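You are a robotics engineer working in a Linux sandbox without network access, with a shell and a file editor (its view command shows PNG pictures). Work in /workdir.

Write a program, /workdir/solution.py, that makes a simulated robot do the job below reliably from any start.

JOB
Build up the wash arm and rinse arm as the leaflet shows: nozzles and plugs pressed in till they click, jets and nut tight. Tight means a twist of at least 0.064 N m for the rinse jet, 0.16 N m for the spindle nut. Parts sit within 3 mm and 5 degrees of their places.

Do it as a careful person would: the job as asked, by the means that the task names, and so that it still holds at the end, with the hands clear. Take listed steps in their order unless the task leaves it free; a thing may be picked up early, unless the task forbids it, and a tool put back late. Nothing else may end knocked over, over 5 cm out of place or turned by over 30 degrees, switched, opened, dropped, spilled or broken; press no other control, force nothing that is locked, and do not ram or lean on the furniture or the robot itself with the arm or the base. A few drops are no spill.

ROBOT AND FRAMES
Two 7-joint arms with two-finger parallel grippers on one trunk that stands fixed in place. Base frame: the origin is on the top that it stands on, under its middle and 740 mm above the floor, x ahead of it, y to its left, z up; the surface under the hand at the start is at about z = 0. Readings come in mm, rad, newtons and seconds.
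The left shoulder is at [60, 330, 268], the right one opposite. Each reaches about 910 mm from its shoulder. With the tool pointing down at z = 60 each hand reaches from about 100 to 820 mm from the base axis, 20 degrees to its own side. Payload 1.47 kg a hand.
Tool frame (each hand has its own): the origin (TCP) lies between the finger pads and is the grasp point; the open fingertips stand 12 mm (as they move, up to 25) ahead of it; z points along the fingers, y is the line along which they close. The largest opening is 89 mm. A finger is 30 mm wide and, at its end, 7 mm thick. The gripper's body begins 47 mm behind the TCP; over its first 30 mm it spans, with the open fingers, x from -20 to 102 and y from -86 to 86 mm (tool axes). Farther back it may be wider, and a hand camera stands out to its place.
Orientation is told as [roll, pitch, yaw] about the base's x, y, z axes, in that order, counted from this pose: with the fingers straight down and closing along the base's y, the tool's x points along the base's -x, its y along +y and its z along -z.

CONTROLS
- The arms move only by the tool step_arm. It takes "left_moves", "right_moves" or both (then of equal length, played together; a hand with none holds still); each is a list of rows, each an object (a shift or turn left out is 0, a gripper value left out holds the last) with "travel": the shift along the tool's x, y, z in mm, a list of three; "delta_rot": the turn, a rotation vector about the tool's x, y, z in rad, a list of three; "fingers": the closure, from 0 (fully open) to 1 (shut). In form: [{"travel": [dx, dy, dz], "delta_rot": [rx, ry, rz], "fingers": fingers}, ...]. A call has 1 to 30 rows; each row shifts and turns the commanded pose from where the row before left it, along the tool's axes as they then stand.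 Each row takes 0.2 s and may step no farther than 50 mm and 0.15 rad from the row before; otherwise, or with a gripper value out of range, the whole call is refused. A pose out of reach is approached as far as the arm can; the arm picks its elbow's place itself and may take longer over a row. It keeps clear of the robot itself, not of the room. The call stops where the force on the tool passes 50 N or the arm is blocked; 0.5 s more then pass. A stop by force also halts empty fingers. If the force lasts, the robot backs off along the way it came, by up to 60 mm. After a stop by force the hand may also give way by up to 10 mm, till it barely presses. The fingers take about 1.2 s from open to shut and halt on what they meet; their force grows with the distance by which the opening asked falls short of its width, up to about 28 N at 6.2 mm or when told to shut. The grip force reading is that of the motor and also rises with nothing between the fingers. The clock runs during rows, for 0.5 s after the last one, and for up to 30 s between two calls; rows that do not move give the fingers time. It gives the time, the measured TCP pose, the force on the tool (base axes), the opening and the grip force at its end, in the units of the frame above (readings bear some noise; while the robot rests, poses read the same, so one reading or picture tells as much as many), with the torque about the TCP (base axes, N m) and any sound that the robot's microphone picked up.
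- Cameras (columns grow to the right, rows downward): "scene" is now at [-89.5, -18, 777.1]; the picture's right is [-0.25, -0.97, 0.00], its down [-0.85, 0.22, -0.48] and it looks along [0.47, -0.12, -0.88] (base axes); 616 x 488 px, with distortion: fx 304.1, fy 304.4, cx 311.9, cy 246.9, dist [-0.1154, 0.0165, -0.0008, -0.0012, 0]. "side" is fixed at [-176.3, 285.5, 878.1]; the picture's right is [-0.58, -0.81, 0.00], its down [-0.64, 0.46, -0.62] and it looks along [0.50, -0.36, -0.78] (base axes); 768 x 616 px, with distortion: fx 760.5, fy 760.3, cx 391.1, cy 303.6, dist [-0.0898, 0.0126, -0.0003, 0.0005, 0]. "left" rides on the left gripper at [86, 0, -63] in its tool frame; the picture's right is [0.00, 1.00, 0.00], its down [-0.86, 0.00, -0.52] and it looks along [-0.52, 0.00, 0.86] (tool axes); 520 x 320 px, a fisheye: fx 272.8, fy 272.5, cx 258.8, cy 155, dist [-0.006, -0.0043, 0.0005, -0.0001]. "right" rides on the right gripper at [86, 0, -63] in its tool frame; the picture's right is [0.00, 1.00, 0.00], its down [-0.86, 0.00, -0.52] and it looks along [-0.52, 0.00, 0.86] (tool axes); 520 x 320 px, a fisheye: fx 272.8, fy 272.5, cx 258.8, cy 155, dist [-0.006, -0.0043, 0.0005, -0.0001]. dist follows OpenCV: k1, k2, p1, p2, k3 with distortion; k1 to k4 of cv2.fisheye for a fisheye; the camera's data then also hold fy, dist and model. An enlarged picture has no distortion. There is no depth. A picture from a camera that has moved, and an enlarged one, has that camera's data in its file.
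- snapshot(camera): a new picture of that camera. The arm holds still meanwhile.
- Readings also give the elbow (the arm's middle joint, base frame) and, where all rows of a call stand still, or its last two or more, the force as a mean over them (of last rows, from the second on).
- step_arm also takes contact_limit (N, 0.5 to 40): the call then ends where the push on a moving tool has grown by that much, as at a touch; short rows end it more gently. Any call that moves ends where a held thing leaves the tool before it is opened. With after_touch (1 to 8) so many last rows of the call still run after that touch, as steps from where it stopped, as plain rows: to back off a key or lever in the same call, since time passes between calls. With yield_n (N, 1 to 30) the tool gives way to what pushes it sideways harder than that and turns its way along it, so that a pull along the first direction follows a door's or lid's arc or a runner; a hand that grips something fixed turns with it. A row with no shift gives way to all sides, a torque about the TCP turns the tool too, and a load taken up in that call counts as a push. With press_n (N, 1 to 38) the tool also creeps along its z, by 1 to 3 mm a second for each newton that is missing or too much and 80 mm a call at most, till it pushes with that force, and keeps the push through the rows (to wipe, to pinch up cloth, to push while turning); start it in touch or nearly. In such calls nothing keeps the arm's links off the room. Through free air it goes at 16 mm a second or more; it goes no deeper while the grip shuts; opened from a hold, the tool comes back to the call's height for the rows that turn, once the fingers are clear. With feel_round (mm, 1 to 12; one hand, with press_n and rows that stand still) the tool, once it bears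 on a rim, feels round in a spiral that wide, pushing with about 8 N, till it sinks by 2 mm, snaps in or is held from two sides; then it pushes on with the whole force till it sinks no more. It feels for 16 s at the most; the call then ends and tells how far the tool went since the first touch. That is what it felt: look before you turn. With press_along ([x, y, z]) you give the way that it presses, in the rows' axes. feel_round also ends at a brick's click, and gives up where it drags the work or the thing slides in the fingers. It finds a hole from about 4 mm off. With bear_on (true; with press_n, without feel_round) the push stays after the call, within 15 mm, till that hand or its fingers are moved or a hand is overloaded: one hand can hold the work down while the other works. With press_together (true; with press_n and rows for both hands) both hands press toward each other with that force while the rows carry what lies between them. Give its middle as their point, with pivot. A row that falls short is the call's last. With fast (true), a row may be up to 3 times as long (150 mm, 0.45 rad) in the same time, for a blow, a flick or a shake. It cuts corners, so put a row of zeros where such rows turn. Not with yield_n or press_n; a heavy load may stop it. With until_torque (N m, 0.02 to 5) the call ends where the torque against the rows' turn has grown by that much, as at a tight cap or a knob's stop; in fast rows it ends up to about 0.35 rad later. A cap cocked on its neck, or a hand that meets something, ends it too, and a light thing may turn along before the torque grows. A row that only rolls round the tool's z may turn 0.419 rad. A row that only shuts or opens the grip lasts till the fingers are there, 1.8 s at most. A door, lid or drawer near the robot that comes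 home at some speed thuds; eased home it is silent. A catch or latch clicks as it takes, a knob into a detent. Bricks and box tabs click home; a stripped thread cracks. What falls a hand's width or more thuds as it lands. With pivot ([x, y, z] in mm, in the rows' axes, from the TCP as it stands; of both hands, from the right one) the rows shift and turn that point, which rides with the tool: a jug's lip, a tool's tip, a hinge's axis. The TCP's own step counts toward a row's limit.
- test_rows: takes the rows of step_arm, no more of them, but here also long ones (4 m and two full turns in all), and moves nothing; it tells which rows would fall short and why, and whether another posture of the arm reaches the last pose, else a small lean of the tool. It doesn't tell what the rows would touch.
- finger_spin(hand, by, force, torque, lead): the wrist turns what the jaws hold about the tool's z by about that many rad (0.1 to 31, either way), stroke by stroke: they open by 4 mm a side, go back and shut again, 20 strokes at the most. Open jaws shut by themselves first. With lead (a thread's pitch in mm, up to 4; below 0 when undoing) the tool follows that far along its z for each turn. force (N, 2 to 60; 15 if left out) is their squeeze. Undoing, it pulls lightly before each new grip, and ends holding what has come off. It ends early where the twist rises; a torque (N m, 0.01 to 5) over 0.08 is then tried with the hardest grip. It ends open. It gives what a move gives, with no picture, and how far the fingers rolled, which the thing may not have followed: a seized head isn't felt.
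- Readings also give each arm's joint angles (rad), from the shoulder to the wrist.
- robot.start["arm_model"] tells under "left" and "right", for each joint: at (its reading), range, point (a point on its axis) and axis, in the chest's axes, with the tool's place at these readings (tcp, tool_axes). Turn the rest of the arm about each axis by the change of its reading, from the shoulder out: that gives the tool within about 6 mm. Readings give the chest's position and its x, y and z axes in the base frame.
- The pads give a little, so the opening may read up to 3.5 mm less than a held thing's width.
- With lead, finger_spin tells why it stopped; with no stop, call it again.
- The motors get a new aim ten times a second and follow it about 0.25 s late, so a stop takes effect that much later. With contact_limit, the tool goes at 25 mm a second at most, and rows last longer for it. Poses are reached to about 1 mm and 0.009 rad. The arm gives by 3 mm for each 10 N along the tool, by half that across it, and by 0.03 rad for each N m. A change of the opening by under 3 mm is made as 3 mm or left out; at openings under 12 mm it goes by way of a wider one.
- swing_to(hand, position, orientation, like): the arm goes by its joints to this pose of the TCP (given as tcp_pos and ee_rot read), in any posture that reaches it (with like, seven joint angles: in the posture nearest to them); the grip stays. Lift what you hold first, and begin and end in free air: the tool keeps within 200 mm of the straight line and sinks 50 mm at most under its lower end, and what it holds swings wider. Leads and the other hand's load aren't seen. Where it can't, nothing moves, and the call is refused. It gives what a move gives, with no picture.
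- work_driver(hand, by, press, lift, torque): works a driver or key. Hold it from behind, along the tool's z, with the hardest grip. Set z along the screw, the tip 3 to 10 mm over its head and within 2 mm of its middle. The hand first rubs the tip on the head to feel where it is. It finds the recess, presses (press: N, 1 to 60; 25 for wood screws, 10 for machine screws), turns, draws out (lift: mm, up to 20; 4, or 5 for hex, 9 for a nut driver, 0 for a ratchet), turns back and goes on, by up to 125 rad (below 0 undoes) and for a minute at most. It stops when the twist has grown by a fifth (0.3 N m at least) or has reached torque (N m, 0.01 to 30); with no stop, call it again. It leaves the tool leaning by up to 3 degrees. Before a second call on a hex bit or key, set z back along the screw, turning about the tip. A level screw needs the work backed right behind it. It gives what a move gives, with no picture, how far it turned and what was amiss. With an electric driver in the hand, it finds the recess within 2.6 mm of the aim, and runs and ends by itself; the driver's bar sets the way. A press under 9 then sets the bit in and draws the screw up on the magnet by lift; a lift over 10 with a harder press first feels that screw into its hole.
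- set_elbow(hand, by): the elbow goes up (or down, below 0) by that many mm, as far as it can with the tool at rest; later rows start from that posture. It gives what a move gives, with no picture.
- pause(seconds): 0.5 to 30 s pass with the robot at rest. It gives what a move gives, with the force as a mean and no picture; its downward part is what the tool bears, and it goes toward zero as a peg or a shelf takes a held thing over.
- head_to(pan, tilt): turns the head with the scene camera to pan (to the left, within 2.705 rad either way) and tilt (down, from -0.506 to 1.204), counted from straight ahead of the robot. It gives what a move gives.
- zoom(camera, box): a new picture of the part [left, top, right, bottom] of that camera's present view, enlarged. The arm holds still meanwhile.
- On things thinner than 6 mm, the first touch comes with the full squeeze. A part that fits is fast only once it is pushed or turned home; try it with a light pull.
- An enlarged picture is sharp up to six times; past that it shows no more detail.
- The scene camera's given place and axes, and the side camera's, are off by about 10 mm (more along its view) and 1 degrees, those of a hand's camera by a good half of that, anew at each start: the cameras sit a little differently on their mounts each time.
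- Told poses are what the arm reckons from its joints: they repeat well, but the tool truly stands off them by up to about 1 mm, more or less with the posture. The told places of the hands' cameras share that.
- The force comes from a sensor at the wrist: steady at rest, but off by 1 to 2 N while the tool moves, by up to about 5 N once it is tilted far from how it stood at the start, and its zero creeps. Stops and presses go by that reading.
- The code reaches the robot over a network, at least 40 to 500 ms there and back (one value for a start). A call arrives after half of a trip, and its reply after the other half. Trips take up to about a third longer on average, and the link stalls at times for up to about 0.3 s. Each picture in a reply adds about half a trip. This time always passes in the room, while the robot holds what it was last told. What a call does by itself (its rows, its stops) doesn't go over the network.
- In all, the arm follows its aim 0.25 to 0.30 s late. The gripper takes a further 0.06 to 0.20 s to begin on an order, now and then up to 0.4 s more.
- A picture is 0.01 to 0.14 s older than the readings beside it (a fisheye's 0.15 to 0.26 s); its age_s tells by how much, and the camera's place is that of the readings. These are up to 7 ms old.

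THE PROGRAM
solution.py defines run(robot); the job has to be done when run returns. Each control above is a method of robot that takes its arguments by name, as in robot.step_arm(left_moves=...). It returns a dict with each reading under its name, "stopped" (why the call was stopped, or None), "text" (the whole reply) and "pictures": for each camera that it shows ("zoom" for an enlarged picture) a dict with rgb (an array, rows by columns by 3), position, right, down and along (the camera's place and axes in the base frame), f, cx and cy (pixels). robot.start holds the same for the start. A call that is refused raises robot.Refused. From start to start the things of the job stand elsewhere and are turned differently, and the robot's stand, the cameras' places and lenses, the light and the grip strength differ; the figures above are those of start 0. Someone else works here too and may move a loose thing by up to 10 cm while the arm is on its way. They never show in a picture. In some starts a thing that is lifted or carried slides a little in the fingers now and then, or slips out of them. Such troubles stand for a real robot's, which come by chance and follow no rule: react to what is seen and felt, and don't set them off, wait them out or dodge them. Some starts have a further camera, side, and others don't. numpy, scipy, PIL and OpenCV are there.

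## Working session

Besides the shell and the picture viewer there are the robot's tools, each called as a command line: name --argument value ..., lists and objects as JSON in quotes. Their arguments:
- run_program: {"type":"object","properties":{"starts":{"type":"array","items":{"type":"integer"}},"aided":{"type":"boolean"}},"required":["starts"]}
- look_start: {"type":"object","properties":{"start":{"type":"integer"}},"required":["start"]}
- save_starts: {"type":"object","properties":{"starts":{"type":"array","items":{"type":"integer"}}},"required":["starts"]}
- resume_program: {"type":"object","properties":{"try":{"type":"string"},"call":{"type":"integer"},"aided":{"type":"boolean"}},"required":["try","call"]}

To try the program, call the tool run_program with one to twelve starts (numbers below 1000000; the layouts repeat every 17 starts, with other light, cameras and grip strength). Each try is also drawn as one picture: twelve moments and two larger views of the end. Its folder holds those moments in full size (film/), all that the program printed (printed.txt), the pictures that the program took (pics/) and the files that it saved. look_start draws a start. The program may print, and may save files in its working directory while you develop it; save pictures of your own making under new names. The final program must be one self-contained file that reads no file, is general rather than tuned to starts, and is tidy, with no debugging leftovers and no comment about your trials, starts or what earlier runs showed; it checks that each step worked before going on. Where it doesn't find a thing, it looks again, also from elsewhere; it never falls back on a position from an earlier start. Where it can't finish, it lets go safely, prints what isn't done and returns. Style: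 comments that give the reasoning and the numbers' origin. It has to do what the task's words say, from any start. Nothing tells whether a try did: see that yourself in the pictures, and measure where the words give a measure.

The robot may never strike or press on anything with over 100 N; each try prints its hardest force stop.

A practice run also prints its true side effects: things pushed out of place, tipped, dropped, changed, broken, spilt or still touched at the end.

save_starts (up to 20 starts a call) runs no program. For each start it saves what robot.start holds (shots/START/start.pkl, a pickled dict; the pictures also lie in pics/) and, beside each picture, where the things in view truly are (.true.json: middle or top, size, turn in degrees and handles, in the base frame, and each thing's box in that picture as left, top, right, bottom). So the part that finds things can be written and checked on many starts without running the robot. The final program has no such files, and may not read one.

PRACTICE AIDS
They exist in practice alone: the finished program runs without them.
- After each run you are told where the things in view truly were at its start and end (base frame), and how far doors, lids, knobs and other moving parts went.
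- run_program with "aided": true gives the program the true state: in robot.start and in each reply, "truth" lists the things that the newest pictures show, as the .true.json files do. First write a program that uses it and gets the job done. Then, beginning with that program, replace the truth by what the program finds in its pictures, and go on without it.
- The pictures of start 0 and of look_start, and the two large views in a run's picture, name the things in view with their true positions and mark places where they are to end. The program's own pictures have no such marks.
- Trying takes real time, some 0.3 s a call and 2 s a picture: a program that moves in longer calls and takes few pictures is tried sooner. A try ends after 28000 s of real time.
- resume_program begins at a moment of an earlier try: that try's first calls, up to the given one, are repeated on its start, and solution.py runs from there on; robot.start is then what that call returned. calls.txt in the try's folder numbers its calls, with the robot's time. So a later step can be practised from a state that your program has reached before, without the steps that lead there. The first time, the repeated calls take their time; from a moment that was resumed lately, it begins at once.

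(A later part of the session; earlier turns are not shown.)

```bash
cd /workdir; cat src/70_grasps.py
```

```text
# ---------------------------------------------------------------- planning grasps

# The tool's pitches at which a part is put down. Below -60 and above 34 degrees the hand's body meets the table.
PITCHES = (0, -15, 15, -30, 30, 34, -40, -48, -56, -60)
PAD_SPOTS = np.stack(np.meshgrid(np.arange(-14, 14.1, 0.5), [0], np.arange(-20, 4, 0.5)), -1).reshape(-1, 3)
PAD_GAP = 0.6       # between the pads' corners and the table
WASH_ZONE, RINSE_ZONE = np.array([72, 245]), np.array([200, 80])        # where the fitted arms bar the way to the table
NEAREST_SPOT = 170      # nearer to the robot, its own arms hide the table from the head


class Way:
    """How a part is to be gripped and put down. The fingers take it by a `band`, or by its two ends where that is
    None. It is put down with the tool at `pitch` and its axis at `tilt` from upright. On its seat the pads end
    `pad_gap` above the band's lower edge; else the table is the limit."""

    def __init__(self, kind, band, pitch, tilt=0, pad_gap=None):
        self.pitch, self.tilt, self.by_ends = pitch, tilt, band is None
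        ends = kind.points[:, 2]
        middle, half, self.width = band or ((ends.min() + ends.max()) / 2, 4.0, float(np.ptp(ends)))
        self.middle = middle * UP
        self.line = half * (UP if self.by_ends else self.axes(0)[2])        # of contact, in the tool frame
        self.room = half - pad_gap if pad_gap else rest_on(kind, about_y(np.radians(tilt)), [0, 0], 0)(self.middle)[2] - PAD_GAP
        self.cost = 0.01 * abs(pitch) + 0.5 * (band != kind.bands[0])
        self.rolls = (0, 1.7, 3.4) if pad_gap and kind in (JET, NUT) else (0,)     # a thread is begun with half a turn

    def axes(self, spin):
        """The tool's axes in the part's frame."""
        return aim(spin, 0, self.tilt) if self.by_ends else aim(spin, self.pitch + self.tilt)

    def grasp(self, part, spin, opening, *limits):
        """The grasp that has the line of contact well inside the pads, or None where too little of it is on them.
        Each of the limits is a direction in the tool frame, and how far the pads may stand out that way from the line's middle."""
        tip = tip_depth(self.width)
        spots = PAD_SPOTS + [0, 0, tip]
        for way, room in limits + ((-aim(0, self.pitch)[2], self.room),):
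            reach = max(np.abs(way[:2]) @ [FINGER_HALF, gape / 2 + 7] + way[2] * tip_depth(gape) for gape in (self.width, opening))
            spots = spots[spots @ way >= reach - room]
        points = spots[:, None] + np.linspace(-1, 1, 9)[:, None] * self.line
        inside = np.minimum(FINGER_HALF - np.abs(points[..., 0]), tip - points[..., 2])
        covered = ramp(inside, 0, 3).mean(1)
        worth = covered + 0.02 * np.minimum(inside[:, 4], 9) - 0.002 * np.abs(spots[:, 0])
        if not len(spots) or covered[worth.argmax()] < 0.38:
            return None
        axes = self.axes(spin)
        return Grasp(part, Pose(self.middle - axes @ spots[worth.argmax()], axes), self, opening, self.cost + 2 * (1.2 - worth.max()))


class Grasp:
    """`hold` is the tool's pose in the part's frame. The fingers come to it with an `opening`."""

    def __init__(self, part, hold, way, opening, cost):
        self.part, self.hold, self.way, self.opening, self.cost = part, hold, way, opening, cost
        self.width, self.axes, self.hand = way.width, hold.R, None      # the axes stay as planned if the part slides

    def tool(self):
        return self.part.pose * self.hold

    def at(self, goal):
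        """The poses that the tool takes up with the part in its goal."""
        return [goal * self.hold * Pose([0, 0, 0], about_z(roll)) for roll in self.way.rolls]

    def approach(self):
        """The pose from which the pads go down along the part's sides."""
        tool = self.tool()
        return tool + 22 * unit(UP - (UP @ tool.y) * tool.y)

    def load(self):
        balls = self.part.kind.balls
        return np.c_[self.hold.local(balls[:, :3]), balls[:, 3]]

    def has_room(self, tool, solids, tall):
        """Whether the hand, open or shut, clears the solids at a pose, and the tall ones on its way up from there."""
        skin = tool(hand_skin(self.opening))
        return (apart(skin, solids, 0.3) and apart(tool(hand_skin(self.width)), solids, 0.3)
                and apart(skin + np.arange(12, 110, 12)[:, None, None] * UP, tall, 0.5))


class Planner:
    """Finds how a part can be taken and where it can be put down. Nothing moves."""

    def __init__(self, rig, scene):
        self.rig, self.scene = rig, scene
        self.comfort = np.inf       # the most that a posture may cost
        self.whim = 0.0             # chance is added to the costs when a step is tried again, so that it goes another way

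    def posture_cost(self, space, poses):
        cost = space.entry(poses, self.rig.joints(space.hand))[1]
        return cost + self.whim * self.rig.rng.random() if cost < self.comfort else np.inf

    def pinned(self, part, without):
        """Whether an arm lies on the part or hangs over it."""
        bars = [solid for bar in self.scene.loose + self.scene.built if bar.kind in ARMS and bar not in without
                and bar.heights()[1] > part.heights()[1] for solid in bar.solids()]
        skin = np.concatenate([solid.skin(4) for solid in part.solids()])
        return not apart(skin + np.arange(6, 130, 8)[:, None, None] * UP, bars, -2.5)

    def grasps(self, part, ways, without=()):
        """The grasps that the things round a part leave room for, the most upright first."""
        if self.pinned(part, without):
            return
        solids, tall = self.scene.obstacles(part, *without), self.scene.tall(part, *without)
        level_spin = np.degrees(heading(part.pose.R.T @ np.cross(UP, part.pose.z))) + 90
        options = []
        for way in ways:
            for k, spin in enumerate((0, 180) if part.kind in ARMS else level_spin + np.arange(0, 360, 15)):
                tool = part.pose.R @ way.axes(spin)
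                lean, roll = np.degrees([np.arccos(np.clip(-tool[2, 2], -1, 1)), np.arcsin(min(abs(tool[2, 1]), 1))])
                if lean < 67 and roll < 32:
                    options.append((0.01 * lean + 0.025 * roll + 0.05 * (k % 2), way, spin))
        for cost, way, spin in sorted(options, key=lambda option: option[0] + option[1].cost):
            if grasp := self.fitting(part, way, spin, solids, tall):
                grasp.cost += cost
                yield grasp

    def fitting(self, part, way, spin, solids, tall):
        """The deepest grasp that there is room for; the last one tried leaves a finger on the mat's edge."""
        down = -(part.pose.R @ way.axes(spin))[2]
        height = part.pose(way.middle)[2] - max(part.heights()[0], self.scene.floor(part.pose.p)) - PAD_GAP
        for lift in (0, 2, 4, 6, MAT_TOP):
            for spare in (12, 6):
                grasp = way.grasp(part, spin, way.width + spare, (down, height - lift))
                if (grasp and grasp.has_room(grasp.tool(), solids, tall) and apart(grasp.approach()(hand_skin(grasp.opening)), solids, 1)
                        and all(apart(grasp.hold(hand_skin(gape)), part.kind.solids, 0.2) for gape in (way.width + 1, grasp.opening))):
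                    grasp.cost += 0.06 * (12 - spare)
                    return grasp
        return None

    def reachable(self, hand, grasps):
        """Those of the grasps that the arm can make, with a view of the part from above; the best of each dozen first."""
        while batch := list(islice(grasps, 12)):
            for grasp in batch:
                space = self.rig.space(hand, hand_balls(grasp.opening), alone=True)
                hover, target = space.above(grasp.approach()), grasp.tool()([0, 0, 20])
                grasp.hand = hand
                grasp.cost += 0.5 * self.posture_cost(space, [hover, grasp.approach(), grasp.tool()])
                grasp.cost += 2 * (not apart(np.linspace(target, hover(CAMERA_AT), 30), self.scene.tall(grasp.part), 8))
            yield from sorted((grasp for grasp in batch if grasp.cost < np.inf), key=lambda grasp: grasp.cost)

    def placings(self, grasp, goals, alone=True):
        """Those of a part's goal poses that the hand can put it in, the best first."""
        space = self.rig.space(grasp.hand, np.r_[hand_balls(grasp.width), grasp.load()], alone)
        solids, tall = self.scene.obstacles(grasp.part), self.scene.tall(grasp.part)
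        if not alone:
            other = OTHER[grasp.hand]
            solids += [s.moved(self.rig.pose(other)).grown(8) for s in finger_solids(self.rig.opening(other)) + BODY_SOLIDS]
        costs = [self.posture_cost(space, [space.above(goal * grasp.hold), *grasp.at(goal)])
                 if grasp.has_room(goal * grasp.hold, solids, tall) else np.inf for goal in goals]
        return [goals[i] for i in np.argsort(costs) if costs[i] < np.inf]

    def still_fits(self, grasp, goal):
        """Whether the hand can go straight on to within 3 mm of a goal, now that the part has slid in it."""
        tool, hand = goal * grasp.hold + 3 * UP, grasp.hand
        return (grasp.has_room(tool, self.scene.obstacles(grasp.part), self.scene.tall(grasp.part))
                and self.rig.space(hand).line(self.rig.joints(hand), [tool + 30 * UP, tool]) is not None)

    def ways_to(self, seat):
        """The ways of putting a part on its seat that the spindle and the other parts leave room for."""
        kind, ways = seat.kind, []
        solids, tall = self.scene.obstacles(seat.part, *self.scene.loose), self.scene.tall(seat.part, *self.scene.loose)
        for pitch in (0,) if seat.base.kind in ARMS or kind is NUT else PITCHES:
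            way = Way(kind, kind.bands[0], pitch, pad_gap=seat.pad_gap)
            grasp = way.grasp(None, 0, kind.width + 12)
            if grasp and any(grasp.has_room(goal * grasp.hold, solids, tall) for goal in seat.goals()):
                ways.append(way)
        return ways

    @staticmethod
    def ways_aside(part, upright):
        """A part that stands on its head is let go 20 degrees short of lying, and tips the rest of the way itself;
        that leaves room for a better grip."""
        kind = part.kind
        if upright:
            return [Way(kind, band, pitch) for band in kind.bands for pitch in PITCHES]
        if len(kind.bands) == 1:
            return []
        lying = 110 if part.tilt() > 135 else 90
        return ([Way(kind, band, pitch, tilt) for band in kind.bands for pitch in PITCHES for tilt in (lying, -lying)]
                + [Way(kind, None, 0, tilt) for tilt in (90, -90)])

    def to_seat(self, part, seat, without=()):
        """A grasp with which the part can be put on its seat as it lies, or None."""
        ways = self.ways_to(seat)
        for hand in seat.hands(self.scene.hands_for(part.pose.p)):
            failed = []
            for grasp in self.reachable(hand, (g for g in self.grasps(part, ways, without) if g.way not in failed)):
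                if grasp.way not in failed:
                    if self.placings(grasp, seat.goals()):
                        return grasp
                    failed.append(grasp.way)
        return None

    def spots(self, part, wish):
        """Free, level places for a part, near `wish` and outside the arms' zones, the best first, each with a heading."""
        scene, kind = self.scene, part.kind
        grid = np.stack(np.meshgrid(np.arange(-230, 161, 15), np.arange(-450, 451, 15), [0]), -1).reshape(-1, 3)
        places = scene.eyes.bench(grid)
        solids = [solid for solid in scene.obstacles(part) if solid not in scene.fixtures[-2:]]
        found = []
        for yaw in np.arange(6) * np.pi / 6 if kind in ARMS else [0]:
            balls = places[:, None] + kind.balls[:, :3] @ about_z(yaw).T
            floors = scene.floor(balls[:, :, None] + (kind.balls[0, 3] + 6) * np.array([toward(k * np.pi / 3) for k in range(6)]))
            balls[..., 2] = floors.max((1, 2))[:, None] + 6
            room = np.min([solid.distance(balls) for solid in solids], 0).min(1) - kind.balls[0, 3]
            offset = np.abs(scene.manifold.pose.local(balls)[..., :2])
            barred = (offset < WASH_ZONE).all(-1) | (offset < RINSE_ZONE).all(-1) & (kind in (JET, TOP_WASHER, NUT))
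            cost = norm(level(places - wish)) / 350 - np.minimum(room, 45) / 25 + 0.5 * (floors[:, 0, 0] != MAT_TOP)
            usable = (np.ptp(floors, axis=(1, 2)) == 0) & (floors[:, 0, 0] <= MAT_TOP) & (room > 10) & ~barred.any(1)
            usable &= (balls[..., 0] > NEAREST_SPOT).all(1)
            found += [(cost[i], places[i] + floors[i, 0, 0] * UP, yaw) for i in np.flatnonzero(usable & (norm(level(places - part.pose.p)) > 40))]
        kept = []
        for _, place, yaw in sorted(found, key=lambda entry: entry[0]):
            if all(norm(place - other) > 45 for other, _ in kept):
                kept.append((place, yaw))
                yield kept[-1]

    def put_aside(self, grasp, wish, useful):
        """A pose at a free spot that the hand can put the part in and that is `useful`, or None."""
        kind, way = grasp.part.kind, grasp.way
        for place, along in islice(self.spots(grasp.part, wish), 10):
            yaws = np.degrees(along) + np.array([0, 180]) if kind in ARMS else range(0, 360, 30)
            goals = [rest_on(kind, aim(yaw, way.pitch) @ grasp.axes.T, place, place[2]) for yaw in yaws]
            for goal in self.placings(grasp, goals)[:4 if way.tilt else 1]:
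                if useful(Part(kind, goal, close=True)):
                    return goal
        return None

    def to_spot(self, part, upright, wish, useful, without=()):
        """A grasp and a goal pose that bring the part to a free spot, upright or on its side; or None."""
        for hand in self.scene.hands_for(part.pose.p):
            failed = []
            for grasp in self.reachable(hand, (g for g in self.grasps(part, self.ways_aside(part, upright), without) if g.way not in failed)):
                if grasp.way not in failed:
                    if goal := self.put_aside(grasp, wish, useful):
                        return grasp, goal
                    failed.append(grasp.way)
                if len(failed) == 3:
                    break
        return None

    def can_take(self, part, ways, hands, *without):
        return any(next(self.reachable(hand, islice(self.grasps(part, ways, without), 12)), None) for hand in hands)

    def better_place(self, part, wish, useful, without=()):
        """The next move toward having the part upright at a `useful` spot. Where it can't be stood up from where
        it lies, or only with the arm twisted up, it is first laid down where it can."""
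        def can_stand(laid):
            axes = shortest_turn(laid.pose.z, level(laid.pose.z)) @ laid.pose.R
            laid.pose = rest_on(laid.kind, axes, laid.pose.p, laid.heights()[0])
            return self.can_take(laid, self.ways_aside(laid, True), self.scene.hands_for(laid.pose.p), part)

        for self.comfort in (4.0, np.inf):
            if plan := self.to_spot(part, True, wish, useful, without) or self.to_spot(part, False, part.pose.p, can_stand, without):
                break
        self.comfort = np.inf
        return plan

    def on_bar(self, hand, bar, reach):
        """Grasps on a fitted arm, `reach` along it from the spindle, with the pads 14 mm down its sides."""
        kind = bar.kind
        band = kind.face - 7, 7, round(2 * float(np.interp(abs(reach), *kind.half_widths.T)), 1)
        solids, tall = self.scene.obstacles(bar), self.scene.tall(bar, *bar.carried)
        grasps = []
        for spin in (0, 180):
            for pitch in (0, -20, 20):
                grasp = Way(kind, band, pitch, pad_gap=0.1).grasp(bar, spin, band[2] + 20)
                grasp.hold += [reach, 0, 0]
                # Its camera, which stands far out, is best turned away from the other hand.
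                grasp.cost += 0.8 * (grasp.hold.x[0] * reach < 0)
                if grasp.has_room(grasp.tool(), solids, tall):
                    grasps.append(grasp)
        return self.reachable(hand, iter(grasps))
```

```bash
cd /workdir; cat src/40_motion.py
```

```text
# ---------------------------------------------------------------- planning moves

NO_BALLS = np.zeros((0, 4))
FIRST_MOVING, FIRST_ELBOW, FIRST_WRIST, FIRST_TOOL = 4, 11, 20, len(ARM_BALLS)     # places in the list of an arm's balls
JOINT_WEIGHT = np.array([1.0, 1.2, 0.8, 1.0, 0.6, 0.6, 0.3])
EASY_POSTURE = np.array([0.3, -0.1, 0.0, 2.0, 0.0, 1.3, 0.0])       # elbow up, hand down in front
# The hand high up ahead of its own shoulder. The first of these hides least from the head, the last needs least room.
PARKING = np.array([[q, -0.25, 0.05 - q, 1.75, 0.0, 1.55, 0.0] for q in (0.55, 0.3, 0.1, -0.1, -0.3)])


class Space:
    """The room that one arm has while the other stands still.

    The whole arm keeps clear of the `room` and the `work`, and stays above all loose parts. Near the parts (`close`)
    the hand itself is left out of that, as its true shape is checked against them."""

    def __init__(self, hand, tool_balls, room, work, other_balls):
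        self.hand, self.tool_balls, self.room, self.work = hand, tool_balls, room, work
        self.other, self.other_radii = other_balls

    def margins(self, centres, radii):
        """How far each ball is from the nearest thing, less the margin that it is given."""
        least = centres[..., 2] - CLUTTER_TOP - 6
        for solid in self.room + self.work:
            least = np.minimum(least, solid.distance(centres) - 14)
        return least - radii

    def clearance(self, q, close=False):
        centres, radii = arm_balls(self.hand, q, self.tool_balls)
        moving = slice(FIRST_MOVING, FIRST_TOOL if close else None)
        c, r = centres[..., moving, :], radii[moving]
        least = np.minimum(self.margins(c, r).min(-1), self.between(c, r, self.other, self.other_radii) - 15)
        for solid in self.room:     # the arm picks its elbow's place itself, so elbow and forearm get more room
            least = np.minimum(least, (solid.distance(centres[..., FIRST_ELBOW:FIRST_WRIST + 4, :])
                                       - radii[FIRST_ELBOW:FIRST_WRIST + 4]).min(-1) - 25)
        if close:       # the hand may come near the other hand, but not near the other arm
            least = np.minimum(least, self.between(centres[..., FIRST_TOOL:, :], radii[FIRST_TOOL:],
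                                                   self.other[:FIRST_TOOL], self.other_radii[:FIRST_TOOL]) - 12)
        own = self.between(centres[..., FIRST_WRIST:, :], radii[FIRST_WRIST:], centres[..., :FIRST_ELBOW, :], radii[:FIRST_ELBOW])
        folded = self.between(centres[..., FIRST_TOOL:, :], radii[FIRST_TOOL:],
                              centres[..., FIRST_ELBOW:FIRST_WRIST + 1, :], radii[FIRST_ELBOW:FIRST_WRIST + 1])
        return np.minimum(least, np.minimum(own, folded) - 10)

    @staticmethod
    def between(a, a_radii, b, b_radii):
        squares = (a * a).sum(-1)[..., :, None] + (b * b).sum(-1)[..., None, :] - 2 * a @ np.swapaxes(b, -1, -2)
        return (np.sqrt(np.maximum(squares, 0)) - a_radii[:, None] - b_radii).min((-1, -2))

    def above(self, pose):
        """The pose, raised till the tool is in free air."""
        rises = np.arange(40, 230, 10)
        free = self.margins(pose(self.tool_balls[:, :3]) + rises[:, None, None] * UP, self.tool_balls[:, 3]).min(-1) > 4
        return pose + rises[free.argmax() if free.any() else -1] * UP

    def costs(self, q, near):
        """How poor postures are: far from `near`, awkward, cramped, near a joint's end or near a singularity."""
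        room = self.clearance(q, close=True)
        agility = np.linalg.svd(jacobian(self.hand, q), compute_uv=False)[..., -1]
        return (0.3 * norm((q - near) * JOINT_WEIGHT) + 0.6 * norm(((q - EASY_POSTURE) * JOINT_WEIGHT)[..., :6])
                + np.where(room > -3, np.maximum(25 - room, 0) / 15, np.inf)
                + 4 * np.maximum(0.45 - joint_room(q), 0) + 25 * np.maximum(0.09 - agility, 0))

    def line(self, q, poses, close=True):
        """The posture after straight moves through the poses, or None where the arm can't make them."""
        floor = min(-5.0 if close else 0.0, float(self.clearance(q, close)) - 0.5)
        for pose in poses:
            path = follow(self.hand, q, pose)
            if path is None or self.clearance(path, close).min() < floor:
                return None
            q = path[-1]
        return q

    def entry(self, poses, near):
        """A posture in free air at poses[0] from which straight moves lead through the rest, and its cost."""
        q = postures(self.hand, poses[-1])
        q = q[(np.abs(q[:, 0]) < 2.6) & (np.abs(q[:, 2]) < 2.4) & (q[:, 3] > 0.55)]
        costs, tried = self.costs(q, near) if len(q) else [], []
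        for i in np.argsort(costs):
            if costs[i] == np.inf or len(tried) == 5:
                break
            if all(np.abs(q[i] - other).max() > 0.2 for other in tried):
                start = self.line(q[i], poses[-2::-1])
                if start is not None and self.clearance(start) > 2.5:
                    return start, costs[i]
                tried.append(q[i])
        return None, np.inf

    def free(self, a, b, floor):
        steps = 2 + int(np.abs((b - a) * JOINT_WEIGHT).sum() / 0.035)
        return self.clearance(np.linspace(a, b, steps)).min() >= floor

    def path(self, start, goal, rng):
        """Postures to swing through, each leg straight in the joints (two trees grown at random till they meet)."""
        floor = min(0.0, float(self.clearance(start)) - 2)
        if self.free(start, goal, floor):
            return [goal]
        trees = [([start], [-1]), ([goal], [-1])]
        for count in range(1500):
            grown, met = trees[count % 2], trees[1 - count % 2]
            spread = 0.25 + min(count, 300) / 300
            wish = np.clip(start + rng.random() * (goal - start) + rng.normal(size=7) * spread, JOINT_LOW + 0.15, JOINT_HIGH - 0.15)
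            i = int(norm((np.array(grown[0]) - wish) * JOINT_WEIGHT).argmin())
            step = wish - grown[0][i]
            new = grown[0][i] + step * min(1, rng.uniform(0.15, 0.8) / norm(step * JOINT_WEIGHT))
            if self.clearance(new) < max(floor, -3) or not self.free(grown[0][i], new, floor):
                continue
            grown[0].append(new)
            grown[1].append(i)
            j = int(norm((np.array(met[0]) - new) * JOINT_WEIGHT).argmin())
            if self.free(new, met[0][j], floor):
                legs = self.branch(grown, len(grown[0]) - 1)[::-1] + self.branch(met, j)
                return self.shortened(legs[::-1] if count % 2 else legs, floor)
        return None

    @staticmethod
    def branch(tree, i):
        nodes = []
        while i >= 0:
            nodes.append(tree[0][i])
            i = tree[1][i]
        return nodes

    def shortened(self, legs, floor):
        kept, i = [], 0
        while i < len(legs) - 1:
            i = next(j for j in range(len(legs) - 1, i, -1) if j == i + 1 or self.free(legs[i], legs[j], floor))
            kept.append(legs[i])
        return kept


# ---------------------------------------------------------------- the robot

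STILL = {"travel": [0, 0, 0]}
ROLL_STEP = 0.25    # rad a row


def rows_between(start, goal, step):
    """The rows of a straight move, each of at most `step` mm, and turning in proportion."""
    twist = turn_of(start.R.T @ goal.R)
    count = 1 + int(max(norm(goal.p - start.p), 320 * norm(twist)) / step)
    return [{"travel": (turn(twist * k / count).T @ start.local(goal.p) / count).tolist(), "delta_rot": (twist / count).tolist()}
            for k in range(count)]


class Rig:
    """The robot's controls in the base frame, with every move checked against the room first."""

    def __init__(self, robot):
        self.robot, self.state = robot, robot.start
        self.room, self.work = list(MAST), []               # what the arms keep clear of: the fixed and the built
        self.load = {hand: NO_BALLS for hand in HANDS}      # balls round what a hand carries, in its tool frame
        self.axes = {hand: self.pose(hand).R for hand in HANDS}     # as commanded; the measured ones lag by up to 0.01 rad
        self.rng = np.random.default_rng(0)
        self.heard = ""

    def call(self, control, **arguments):
        """A stop at a force or twist that was asked for is an outcome; any other stop is trouble."""
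        reply = getattr(self.robot, control)(**arguments)
        if "left_tcp_pos" in reply:
            self.state = reply
        for hand in HANDS:
            for row in arguments.get(hand + "_moves", ()):
                self.axes[hand] = self.axes[hand] @ turn(row.get("delta_rot", [0, 0, 0]))
            if reply.get("stopped") or arguments.get("hand") == hand:
                self.axes[hand] = self.pose(hand).R
        self.heard += "".join(line for line in reply["text"].splitlines() if line.startswith("heard"))
        stopped = reply.get("stopped") or ""
        if "left the tool" in stopped:
            raise Dropped(stopped)
        if stopped and "as was asked" not in stopped and not {"torque", "lead", "until_torque", "feel_round"} & set(arguments):
            raise Trouble(stopped)
        return reply

    def pose(self, hand):
        return Pose(self.state[hand + "_tcp_pos"], Rotation.from_euler("xyz", self.state[hand + "_ee_rot"]).as_matrix() @ TOOL_DOWN)

    def joints(self, hand):
        return np.array(self.state[hand + "_joint angles"], float)

    def opening(self, hand):
        return self.state[hand + "_gripper_width"]

    def force(self, hand):
        return np.array(self.state.get(hand + "_mean force", self.state[hand + "_contact_force"]), float)

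    def tool_balls(self, hand):
        return np.concatenate([hand_balls(self.opening(hand)), self.load[hand]])

    def space(self, hand, tool_balls=None, alone=False):
        """With `alone`, the other arm is taken to be parked."""
        other = OTHER[hand]
        balls = arm_balls(other, self.parking(other) if alone else self.joints(other), self.tool_balls(other))
        return Space(hand, self.tool_balls(hand) if tool_balls is None else tool_balls, self.room, self.work, balls)

    def play(self, hand, rows, **options):
        """Gives whether the rows ended at a touch."""
        return any(self.call("step_arm", **{hand + "_moves": rows[first:first + 30]}, **options)["stopped"]
                   for first in range(0, len(rows), 30))

    def rows(self, hand, poses, step):
        """The rows of straight moves through some poses."""
        lag = Pose([0, 0, 0], self.pose(hand).R.T @ self.axes[hand])
        way = [pose * lag for pose in (self.pose(hand), *poses)]
        return [row for a, b in zip(way, way[1:]) for row in rows_between(a, b, step)]

    def move(self, hand, poses, step, **options):
        if self.space(hand).line(self.joints(hand), poses) is None:
            raise NoWay(f"the {hand} arm has no room for a straight move")
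        return self.play(hand, self.rows(hand, poses, step), **options)

    def shift(self, hand, by, step=45.0, **options):
        return self.play(hand, self.rows(hand, [self.pose(hand) + by], step), **options)

    def nudge(self, changes):
        """For each hand, changes the force on the tool by a first vector and shifts it by a second. A pushed arm also
        gives sideways and tilts, which jams a peg, so that is made up for. A rest follows, so that the forces read true."""
        moves = {}
        for hand, (force, shift) in changes.items():
            J, axes = jacobian(hand, self.joints(hand)), self.axes[hand]
            give = J / JOINT_SPRINGS @ J[:3].T @ force
            travel = axes.T @ (shift - 1000 * give[:3]) - TOOL_GIVE @ axes.T @ force
            moves[hand + "_moves"] = [{"travel": (travel / 2).tolist(), "delta_rot": (-axes.T @ give[3:] / 2).tolist()}] * 2 + [STILL] * 2
        self.call("step_arm", **moves)

    def roll_room(self, hand, angle):
        """The rows that roll the tool clockwise by an angle, or by as much of it as the arm has room for."""
        space, q, tool, rows = self.space(hand), self.joints(hand), self.pose(hand), []
        while len(rows) * ROLL_STEP < angle:
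            q = space.line(q, [tool * Pose([0, 0, 0], about_z((len(rows) + 1) * ROLL_STEP))])
            if q is None:
                break
            rows.append({"delta_rot": [0, 0, ROLL_STEP]})
        return rows

    def settle(self, hand, goal):
        """Along each of the base's axes the tool sticks, and then slips by a millimetre or 0.009 rad. The readings
        show where that leaves it, so it is nudged along those axes where another such step brings it nearer."""
        for _ in range(4):
            now = self.pose(hand)
            shift, twist = goal.p - now.p, turn_of(goal.R @ now.R.T)
            shift, twist = shift * (np.abs(shift) > [0.6, 0.6, 0.8]), twist * (np.abs(twist) > 0.008)
            if not shift.any() and not twist.any():
                break
            self.play(hand, self.rows(hand, [Pose(now.p + shift, turn(twist) @ now.R)], 12) + [STILL])

    def feel(self, hand, way, length, wary=(), step=4.0, limit=3.0):
        """Goes along a direction till the tool touches something, and gives whether it did. Within 3 mm of the
        distances `wary` it creeps by 1 mm a row, as a stop takes effect a quarter of a second late."""
        steps = []
        while sum(steps) < length - 0.01:
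            gone = sum(steps)
            steps.append(min(max(min([at - 3 - gone for at in wary if gone < at + 3] + [step]), 1), length - gone))
        way = self.axes[hand].T @ way
        return self.play(hand, [{"travel": (way * step).tolist()} for step in steps], contact_limit=limit)

    def rest(self, hand, rows=2, **options):
        return self.play(hand, [STILL] * rows, **options)

    def fingers(self, hand, opening):
        if abs(opening - self.opening(hand)) > 1:
            self.play(hand, [{"fingers": float(np.clip(1 - opening / FULL_OPENING, 0, 1))}])

    def swing(self, hand, goal):
        """Goes through free air to a posture."""
        for _ in range(3):
            legs = self.space(hand).path(self.joints(hand), goal, self.rng)
            if legs is None:
                break
            try:
                for leg in legs:
                    self.swing_leg(hand, leg)
                return
            except self.robot.Refused:
                continue
        raise NoWay(f"the {hand} arm finds no path")

    def swing_leg(self, hand, goal, longest=0.7):
        """swing_to takes a short leg straight in the joints, as it was checked; on a long one it may pick a way of
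        its own or refuse. So legs are cut up, and more finely where one is refused."""
        start = self.joints(hand)
        count = int(np.ceil(np.abs((goal - start) * [1, 1, 1, 1, 1, 1, 0.5]).max() / longest - 0.01))
        for q in np.linspace(start, goal, count + 1)[1:]:
            pose = tool_pose(hand, q)
            try:
                self.call("swing_to", hand=hand, position=pose.p.tolist(), like=q.tolist(),
                          orientation=Rotation.from_matrix(pose.R @ TOOL_DOWN).as_euler("xyz").tolist())
            except self.robot.Refused:
                if longest < 0.2:
                    raise
                return self.swing_leg(hand, goal, longest / 2)

    def go(self, hand, *poses, step=45.0):
        """Goes through free air to the first pose, in a posture from which straight moves lead through the others.
        It goes straight, or up, across and down, where that is safe and leaves the arm about as well placed as a swing would."""
        space, now = self.space(hand), self.joints(hand)
        start, cost = space.entry(poses, now)
        ends = [self.pose(hand), poses[0]]
        top = max(pose.p[2] for pose in ends)
        for way in [ends[1:]] + [[*(pose + UP * (z - pose.p[2]) for pose in ends), ends[1]] for z in (top, top + 90)]:
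            first = space.line(now, way, close=False)
            last = None if first is None else space.line(first, poses[1:])
            if last is not None and space.costs(last, now) < cost + 0.6:
                self.play(hand, self.rows(hand, way, step))
                return
        if start is None:
            raise NoWay(f"the {hand} arm has no posture for this")
        self.swing(hand, start)

    def rise(self, hand):
        """Goes straight up into free air, or as far toward it as the arm can."""
        space, now = self.space(hand), self.pose(hand)
        if space.margins(now(space.tool_balls[:, :3]), space.tool_balls[:, 3]).min() < 0:
            for height in np.arange(space.above(now).p[2] - now.p[2], 0, -8):
                if space.line(self.joints(hand), [now + height * UP]) is not None:
                    self.shift(hand, height * UP, 25)
                    return

    def parking(self, hand):
        postures = PARKING + np.eye(7)[6] * np.clip(self.joints(hand)[6], -2.5, 2.5)
        space = Space(hand, self.tool_balls(hand), self.room, self.work, (SHOULDER[OTHER[hand]][None], np.zeros(1)))
        return postures[np.minimum(space.clearance(postures), 1).argmax()]

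    def park(self, hand):
        """Takes an arm out of the other's way and out of the head's view."""
        if np.abs(self.joints(hand) - self.parking(hand)).max() > 0.1:
            self.swing(hand, self.parking(hand))
```

```bash
cd /workdir; cat src/10_geometry.py src/20_arm.py
```

```text
from contextlib import suppress
from functools import lru_cache
from itertools import islice

import cv2
import numpy as np
from scipy import fft, ndimage
from scipy.optimize import least_squares
from scipy.spatial.transform import Rotation

HANDS = ("left", "right")
OTHER = {"left": "right", "right": "left"}
UP = np.array([0.0, 0.0, 1.0])
TOOL_DOWN = np.diag([-1.0, 1.0, -1.0])


class Trouble(Exception):
    """A step didn't work out; it may be tried again after a fresh look."""


class NoWay(Trouble):
    """No posture or path was found; nothing has moved."""


class Dropped(Trouble):
    """A part has left the fingers."""


# ---------------------------------------------------------------- geometry

def norm(v):
    return np.linalg.norm(v, axis=-1)


def unit(v):
    v = np.asarray(v, float)
    return v / np.maximum(norm(v), 1e-12)[..., None]


def level(v):
    return np.asarray(v) * [1.0, 1.0, 0.0]


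def wrap(angle, period=2 * np.pi):
    return (angle + period / 2) % period - period / 2


def heading(v):
    return np.arctan2(v[1], v[0])


def toward(angle):
    return np.array([np.cos(angle), np.sin(angle), 0.0])


def angle_between(a, b):
    return np.arccos(np.clip(unit(a) @ unit(b), -1, 1))


def turn(vector):
    return cv2.Rodrigues(np.array(vector, float))[0]


def turn_of(matrix):
    return Rotation.from_matrix(matrix).as_rotvec()


def shortest_turn(a, b):
    """The least rotation that takes direction a to direction b."""
    axis = np.cross(unit(a), unit(b))
    if norm(axis) < 1e-9:
        axis = np.cross(a, np.eye(3)[np.argmin(np.abs(a))])
    return turn(unit(axis) * angle_between(a, b))


def about_z(a):
    c, s = np.cos(a), np.sin(a)
    m = np.zeros(np.shape(a) + (3, 3))
    m[..., 0, 0], m[..., 0, 1], m[..., 1, 0], m[..., 1, 1], m[..., 2, 2] = c, -s, s, c, 1
    return m


def about_y(a):
    c, s = np.cos(a), np.sin(a)
    m = np.zeros(np.shape(a) + (3, 3))
    m[..., 0, 0], m[..., 0, 2], m[..., 2, 0], m[..., 2, 2], m[..., 1, 1] = c, s, -s, c, 1
    return m


def aim(yaw, pitch=0.0, roll=0.0):
    """Tool axes, from degrees. At 0 the fingers point down and the camera looks forward;
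    a pitch above 0 swings the fingers forward and the camera down, one below 0 lifts the camera."""
    yaw, pitch, roll = np.radians([yaw, pitch, roll])
    return about_z(yaw) @ about_y(-pitch) @ turn([roll, 0, 0]) @ TOOL_DOWN


class Pose:
    """A place p and axes R (as columns). Calling it takes points from its frame to the outer one."""

    def __init__(self, p, R=None):
        self.p = np.array(p, float)
        self.R = np.eye(3) if R is None else np.array(R, float)

    def __call__(self, points):
        return np.asarray(points, float) @ self.R.T + self.p

    def __mul__(self, other):
        return Pose(self(other.p), self.R @ other.R)

    def __add__(self, shift):
        return Pose(self.p + shift, self.R)

    def local(self, points):
        return (np.asarray(points, float) - self.p) @ self.R

    def inverse(self):
        return Pose(-self.R.T @ self.p, self.R.T)

    def turned(self, rotation, pivot):
        return Pose(pivot + rotation @ (self.p - pivot), rotation @ self.R)

    x = property(lambda self: self.R[:, 0])
    y = property(lambda self: self.R[:, 1])
    z = property(lambda self: self.R[:, 2])


class Solid:
    """A box, or a cylinder along z, between the corners low and high in the frame of a pose."""

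    def __init__(self, low, high, pose=None, cylinder=False):
        low, high = np.array(low, float), np.array(high, float)
        self.pose = (pose or Pose([0, 0, 0])) * Pose((low + high) / 2)
        self.half, self.cylinder = np.abs(high - low) / 2, cylinder

    def moved(self, pose):
        return Solid(-self.half, self.half, pose * self.pose, self.cylinder)

    def grown(self, margin):
        return Solid(-self.half - margin, self.half + margin, self.pose, self.cylinder)

    def distance(self, points):
        """Signed distance of points from the surface."""
        c = np.abs(self.pose.local(points))
        if self.cylinder:
            d = [np.hypot(c[..., 0], c[..., 1]) - self.half[0], c[..., 2] - self.half[2]]
        else:
            d = [c[..., i] - self.half[i] for i in range(3)]
        return np.sqrt(sum(np.maximum(e, 0) ** 2 for e in d)) + np.minimum(np.maximum.reduce(d), 0)

    def skin(self, spacing):
        """Points all over the surface."""
        grid = np.stack(np.meshgrid(*[np.linspace(-1, 1, 2 + int(2 * h / spacing)) for h in self.half]), -1).reshape(-1, 3)
        grid = grid[np.abs(grid).max(1) > 0.999]
        if self.cylinder:
            grid[:, :2] = unit(grid[:, :2]) * np.abs(grid[:, :2]).max(1, keepdims=True)
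        return self.pose(grid * self.half)


BALL = unit(Solid([-1, -1, -1], [1, 1, 1]).skin(0.9))      # points all over a ball of radius 1


def cylinder(radius, low, high, pose=None):
    return Solid([-radius, -radius, low], [radius, radius, high], pose, True)


def apart(points, solids, least):
    """Whether all points are at least so far from all solids."""
    points = points.reshape(-1, 3)
    low, high = points.min(0) - least, points.max(0) + least
    for solid in solids:
        reach = np.abs(solid.pose.R) @ solid.half
        if (solid.pose.p - reach < high).all() and (solid.pose.p + reach > low).all():
            near = points[points[:, 2] < solid.pose.p[2] + reach[2] + least]
            if solid.distance(near).min() < least:
                return False
    return True


# ---------------------------------------------------------------- the arms' build

# Offsets from joint to joint, and on to the TCP, with all joints at 0: start["arm_model"] folded back
# to that posture. The joints turn about z and y by turns; the left arm mirrors the right one.
SHOULDER = {"left": np.array([60.0, 330.0, 268.0]), "right": np.array([60.0, -330.0, 268.0])}
MIRROR = {"left": -1.0, "right": 1.0}
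LINK = np.array([[0, 0, 0], [0, 0, 293], [52.5, 0, 0], [-77.5, 0, 342.5], [0, 0, 0], [-76, 0, 97], [0, 0, 149.8]])
JOINT_LOW = np.array([-3.054, -2.024, -3.054, -0.052, -3.054, -1.658, -3.054])
JOINT_HIGH = np.array([3.054, 2.059, 3.054, 3.159, 3.054, 3.106, 3.054])
JOINT_SPRINGS = np.array([2400.0, 1240, 530, 730, 430, 660, 1600])      # N m/rad, from how the joints' readings give under a push
TOOL_GIVE = np.diag([0.15, 0.15, 0.3])                                  # mm/N in the tool's axes, on top of the joints' give
HALF_TURN = np.diag([-1.0, -1.0, 1.0])

# Balls that cover the links as the head camera shows them: link, centre from that link's joint, radius.
ARM_BALLS = np.array([
    [0, 0, 0, -240, 62], [0, 0, 0, -180, 55], [0, 0, 0, -120, 52], [0, 0, 0, -60, 52], [0, 0, -35, 0, 54],
    [0, 0, 20, 0, 52], [1, 0, 85, 0, 52], [1, 0, 95, 60, 46], [1, 0, 80, 120, 48], [1, 0, 15, 135, 50],
    [1, 0, 0, 190, 48], [2, 0, 0, -55, 48], [2, 35, 5, -15, 54], [2, 52, -30, 0, 48], [3, 0, -80, 0, 56],
    [3, -40, -82, 40, 48], [3, -75, -65, 80, 46], [3, -77, -5, 80, 48], [3, -77, 0, 135, 46], [3, -77, 0, 185, 46],
    [4, 0, -5, -115, 46], [4, 0, -55, -85, 36], [4, 0, -65, -40, 34], [4, 0, -55, 0, 42], [5, 0, 0, 0, 46],
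    [5, -40, 0, 0, 46], [5, -76, 0, -20, 46], [5, -76, 0, 25, 44], [5, -76, 0, 70, 42]])

FULL_OPENING = 88.7
FINGER_HALF = 15.0      # half a finger's width
CAMERA_AT = np.array([86.0, 0.0, -63.0])
CAMERA_AXES = np.array([[0, -0.856, -0.517], [1, 0, 0], [0, -0.517, 0.856]])


def tip_depth(opening):
    """How far the fingertips stand ahead of the TCP, measured by touching the table."""
    return float(np.interp(opening, [30, 40, 55, 70, 80, 88.7], [25.0, 24.2, 22.1, 19.0, 15.9, 12.2]))


def finger_solids(opening):
    """Pad, back plate and knuckle of each finger in the tool frame, as the other hand's camera shows them."""
    tip, y = tip_depth(opening), opening / 2
    return [Solid([-wide, side * (y + inner), tip - back], [wide, side * (y + outer), tip - front])
            for side in (1, -1)
            for wide, inner, outer, front, back in ((FINGER_HALF, 0, 7, 0, 42), (11, 7, 12, 5, 42), (15, 0, 26, 40, 75),
                                                    (8, 26, 43, 48, 100))]


# The gripper's body, the box on its back, the camera and its bracket.
BODY_SOLIDS = [Solid([-22, -50, -80], [30, 50, -47]), Solid([-30, -50, -115], [34, 50, -80]), cylinder(44, -160, -115),
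               Solid([-58, -22, -122], [-30, 22, -79]), Solid([72, -15, -100], [111, 15, -63]),
               Solid([30, -8, -128], [84, 8, -86])]


@lru_cache
def hand_skin(opening):
    """Points all over the hand. All but the fingers' ends are given 3 mm more: they are less well known,
    and swing farther when the tool leans a little."""
    fingers = finger_solids(opening)
    return np.concatenate([s.skin(4) if i % 4 < 2 else s.grown(3).skin(7) for i, s in enumerate(fingers)]
                          + [s.grown(3).skin(9) for s in BODY_SOLIDS])


def hand_balls(opening):
    """A coarse cover of the hand (x, y, z, radius in the tool frame) for moves through free air."""
    tip, y = tip_depth(opening), opening / 2
    balls = [[0, 0, -125, 48], [-42, 0, -100, 30], [92, 0, -81, 27], [55, 0, -107, 22]]
    for side in (1, -1):
        balls += [[3, side * 20, -75, 40], [0, side * (y + 4), tip - 12, 20], [0, side * (y + 10), tip - 42, 24],
                  [0, side * (y + 26), tip - 72, 28]]
    return np.array(balls, float)


def chain(hand, q):
    """The axes of the seven links, and the places of the seven joints and the TCP, for postures q[..., 7]."""
    q = np.asarray(q, float)
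    axes, places = [], [np.broadcast_to(SHOULDER[hand], q.shape[:-1] + (3,))]
    for i in range(7):
        step = about_y(q[..., i]) if i % 2 else about_z(MIRROR[hand] * q[..., i])
        axes.append(axes[-1] @ step if i else step)
        places.append(places[-1] + axes[-1] @ LINK[i])
    return np.stack(axes, -3), np.stack(places, -2)


def tool_pose(hand, q):
    axes, places = chain(hand, q)
    return Pose(places[7], axes[6] @ HALF_TURN)


def jacobian(hand, q):
    axes, places = chain(hand, q)
    a = np.stack([axes[..., i, :, 1] if i % 2 else MIRROR[hand] * axes[..., i, :, 2] for i in range(7)], -2)
    shift = np.cross(a, places[..., 7:, :] - places[..., :7, :]) / 1000
    return np.swapaxes(np.concatenate([shift, a], -1), -1, -2)


def joint_room(q):
    return np.minimum(q - JOINT_LOW, JOINT_HIGH - q).min(-1)


def postures(hand, pose, count=120):
    """The postures that reach a tool pose. With the last joint stepped through its range the wrist's place
    is known; its distance from the shoulder gives the elbow's angle, and the other joints follow."""
    m = MIRROR[hand]
    q7 = np.linspace(JOINT_LOW[6], JOINT_HIGH[6], count)
    R6 = pose.R @ HALF_TURN @ about_z(-m * q7)
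    wrist = pose.p - R6 @ (LINK[5] + LINK[6]) - SHOULDER[hand]
    upper, fore = LINK[1] + LINK[2], LINK[3]
    a, b = norm(upper), norm(fore)
    found = []
    with np.errstate(invalid="ignore", divide="ignore"):
        q4 = (np.arctan2(upper[0], upper[2]) - np.arctan2(fore[0], fore[2])
              + np.arccos((norm(wrist) ** 2 - a * a - b * b) / (2 * a * b)))
        e = about_y(-q4) @ upper + fore
        g = np.einsum("nji,nj->ni", R6, wrist)
        first = np.arcsin(-g[:, 1] / e[:, 0])
        for q5 in (first, wrap(np.pi - first)):
            q6 = wrap(np.arctan2(e[:, 0] * np.cos(q5), e[:, 2]) - np.arctan2(g[:, 0], g[:, 2]))
            R3 = R6 @ about_y(-q6) @ about_z(-q5) @ about_y(-q4)
            for s in (1, -1):
                q1 = np.arctan2(s * R3[:, 1, 2], s * R3[:, 0, 2])
                q3 = np.arctan2(s * R3[:, 2, 1], -s * R3[:, 2, 0])
                q2 = s * np.arccos(R3[:, 2, 2].clip(-1, 1))
                found.append(np.stack([m * q1, q2, m * q3, q4, m * q5, q6, q7], 1))
        q = np.concatenate(found)
        return q[joint_room(q) > 0.12]


def follow(hand, q, goal):
    """The postures that step_arm goes through on a straight move: it takes the least joint motion.
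    None where the move would run into a joint's end or out of reach."""
    start = tool_pose(hand, q)
    shift, twist = goal.p - start.p, turn_of(goal.R @ start.R.T)
    steps = 1 + int(max(norm(shift) / 15, norm(twist) / 0.06))
    path = [np.array(q, float)]
    for share in np.r_[np.arange(1, steps + 1) / steps, 1]:
        now, J = tool_pose(hand, path[-1]), jacobian(hand, path[-1])
        error = np.r_[(start.p + share * shift - now.p) / 1000, turn_of(turn(share * twist) @ start.R @ now.R.T)]
        path.append(path[-1] + J.T @ np.linalg.solve(J @ J.T + 1e-5 * np.eye(6), error))
    path = np.array(path)
    smooth = np.abs(np.diff(path, axis=0)).max() < 0.25 and norm(tool_pose(hand, path[-1]).p - goal.p) < 1
    return path if smooth and joint_room(path).min() > min(0.06, joint_room(path[0]) - 0.005) else None


def arm_balls(hand, q, tool_balls):
    """Centres [..., n, 3] and radii [n] of the balls that cover an arm and what is fixed to its tool."""
    axes, places = chain(hand, q)
    link = ARM_BALLS[:, 0]
    arm = places[..., link, :] + (axes[..., link, :, :] @ (ARM_BALLS[:, 1:4] * [1, MIRROR[hand], 1])[..., None])[..., 0]
    tool = places[..., 7:, :] + tool_balls[:, :3] @ np.swapaxes(axes[..., 6, :, :] @ HALF_TURN, -1, -2)
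    return np.concatenate([arm, tool], -2), np.r_[ARM_BALLS[:, 4], tool_balls[:, 3]]
```

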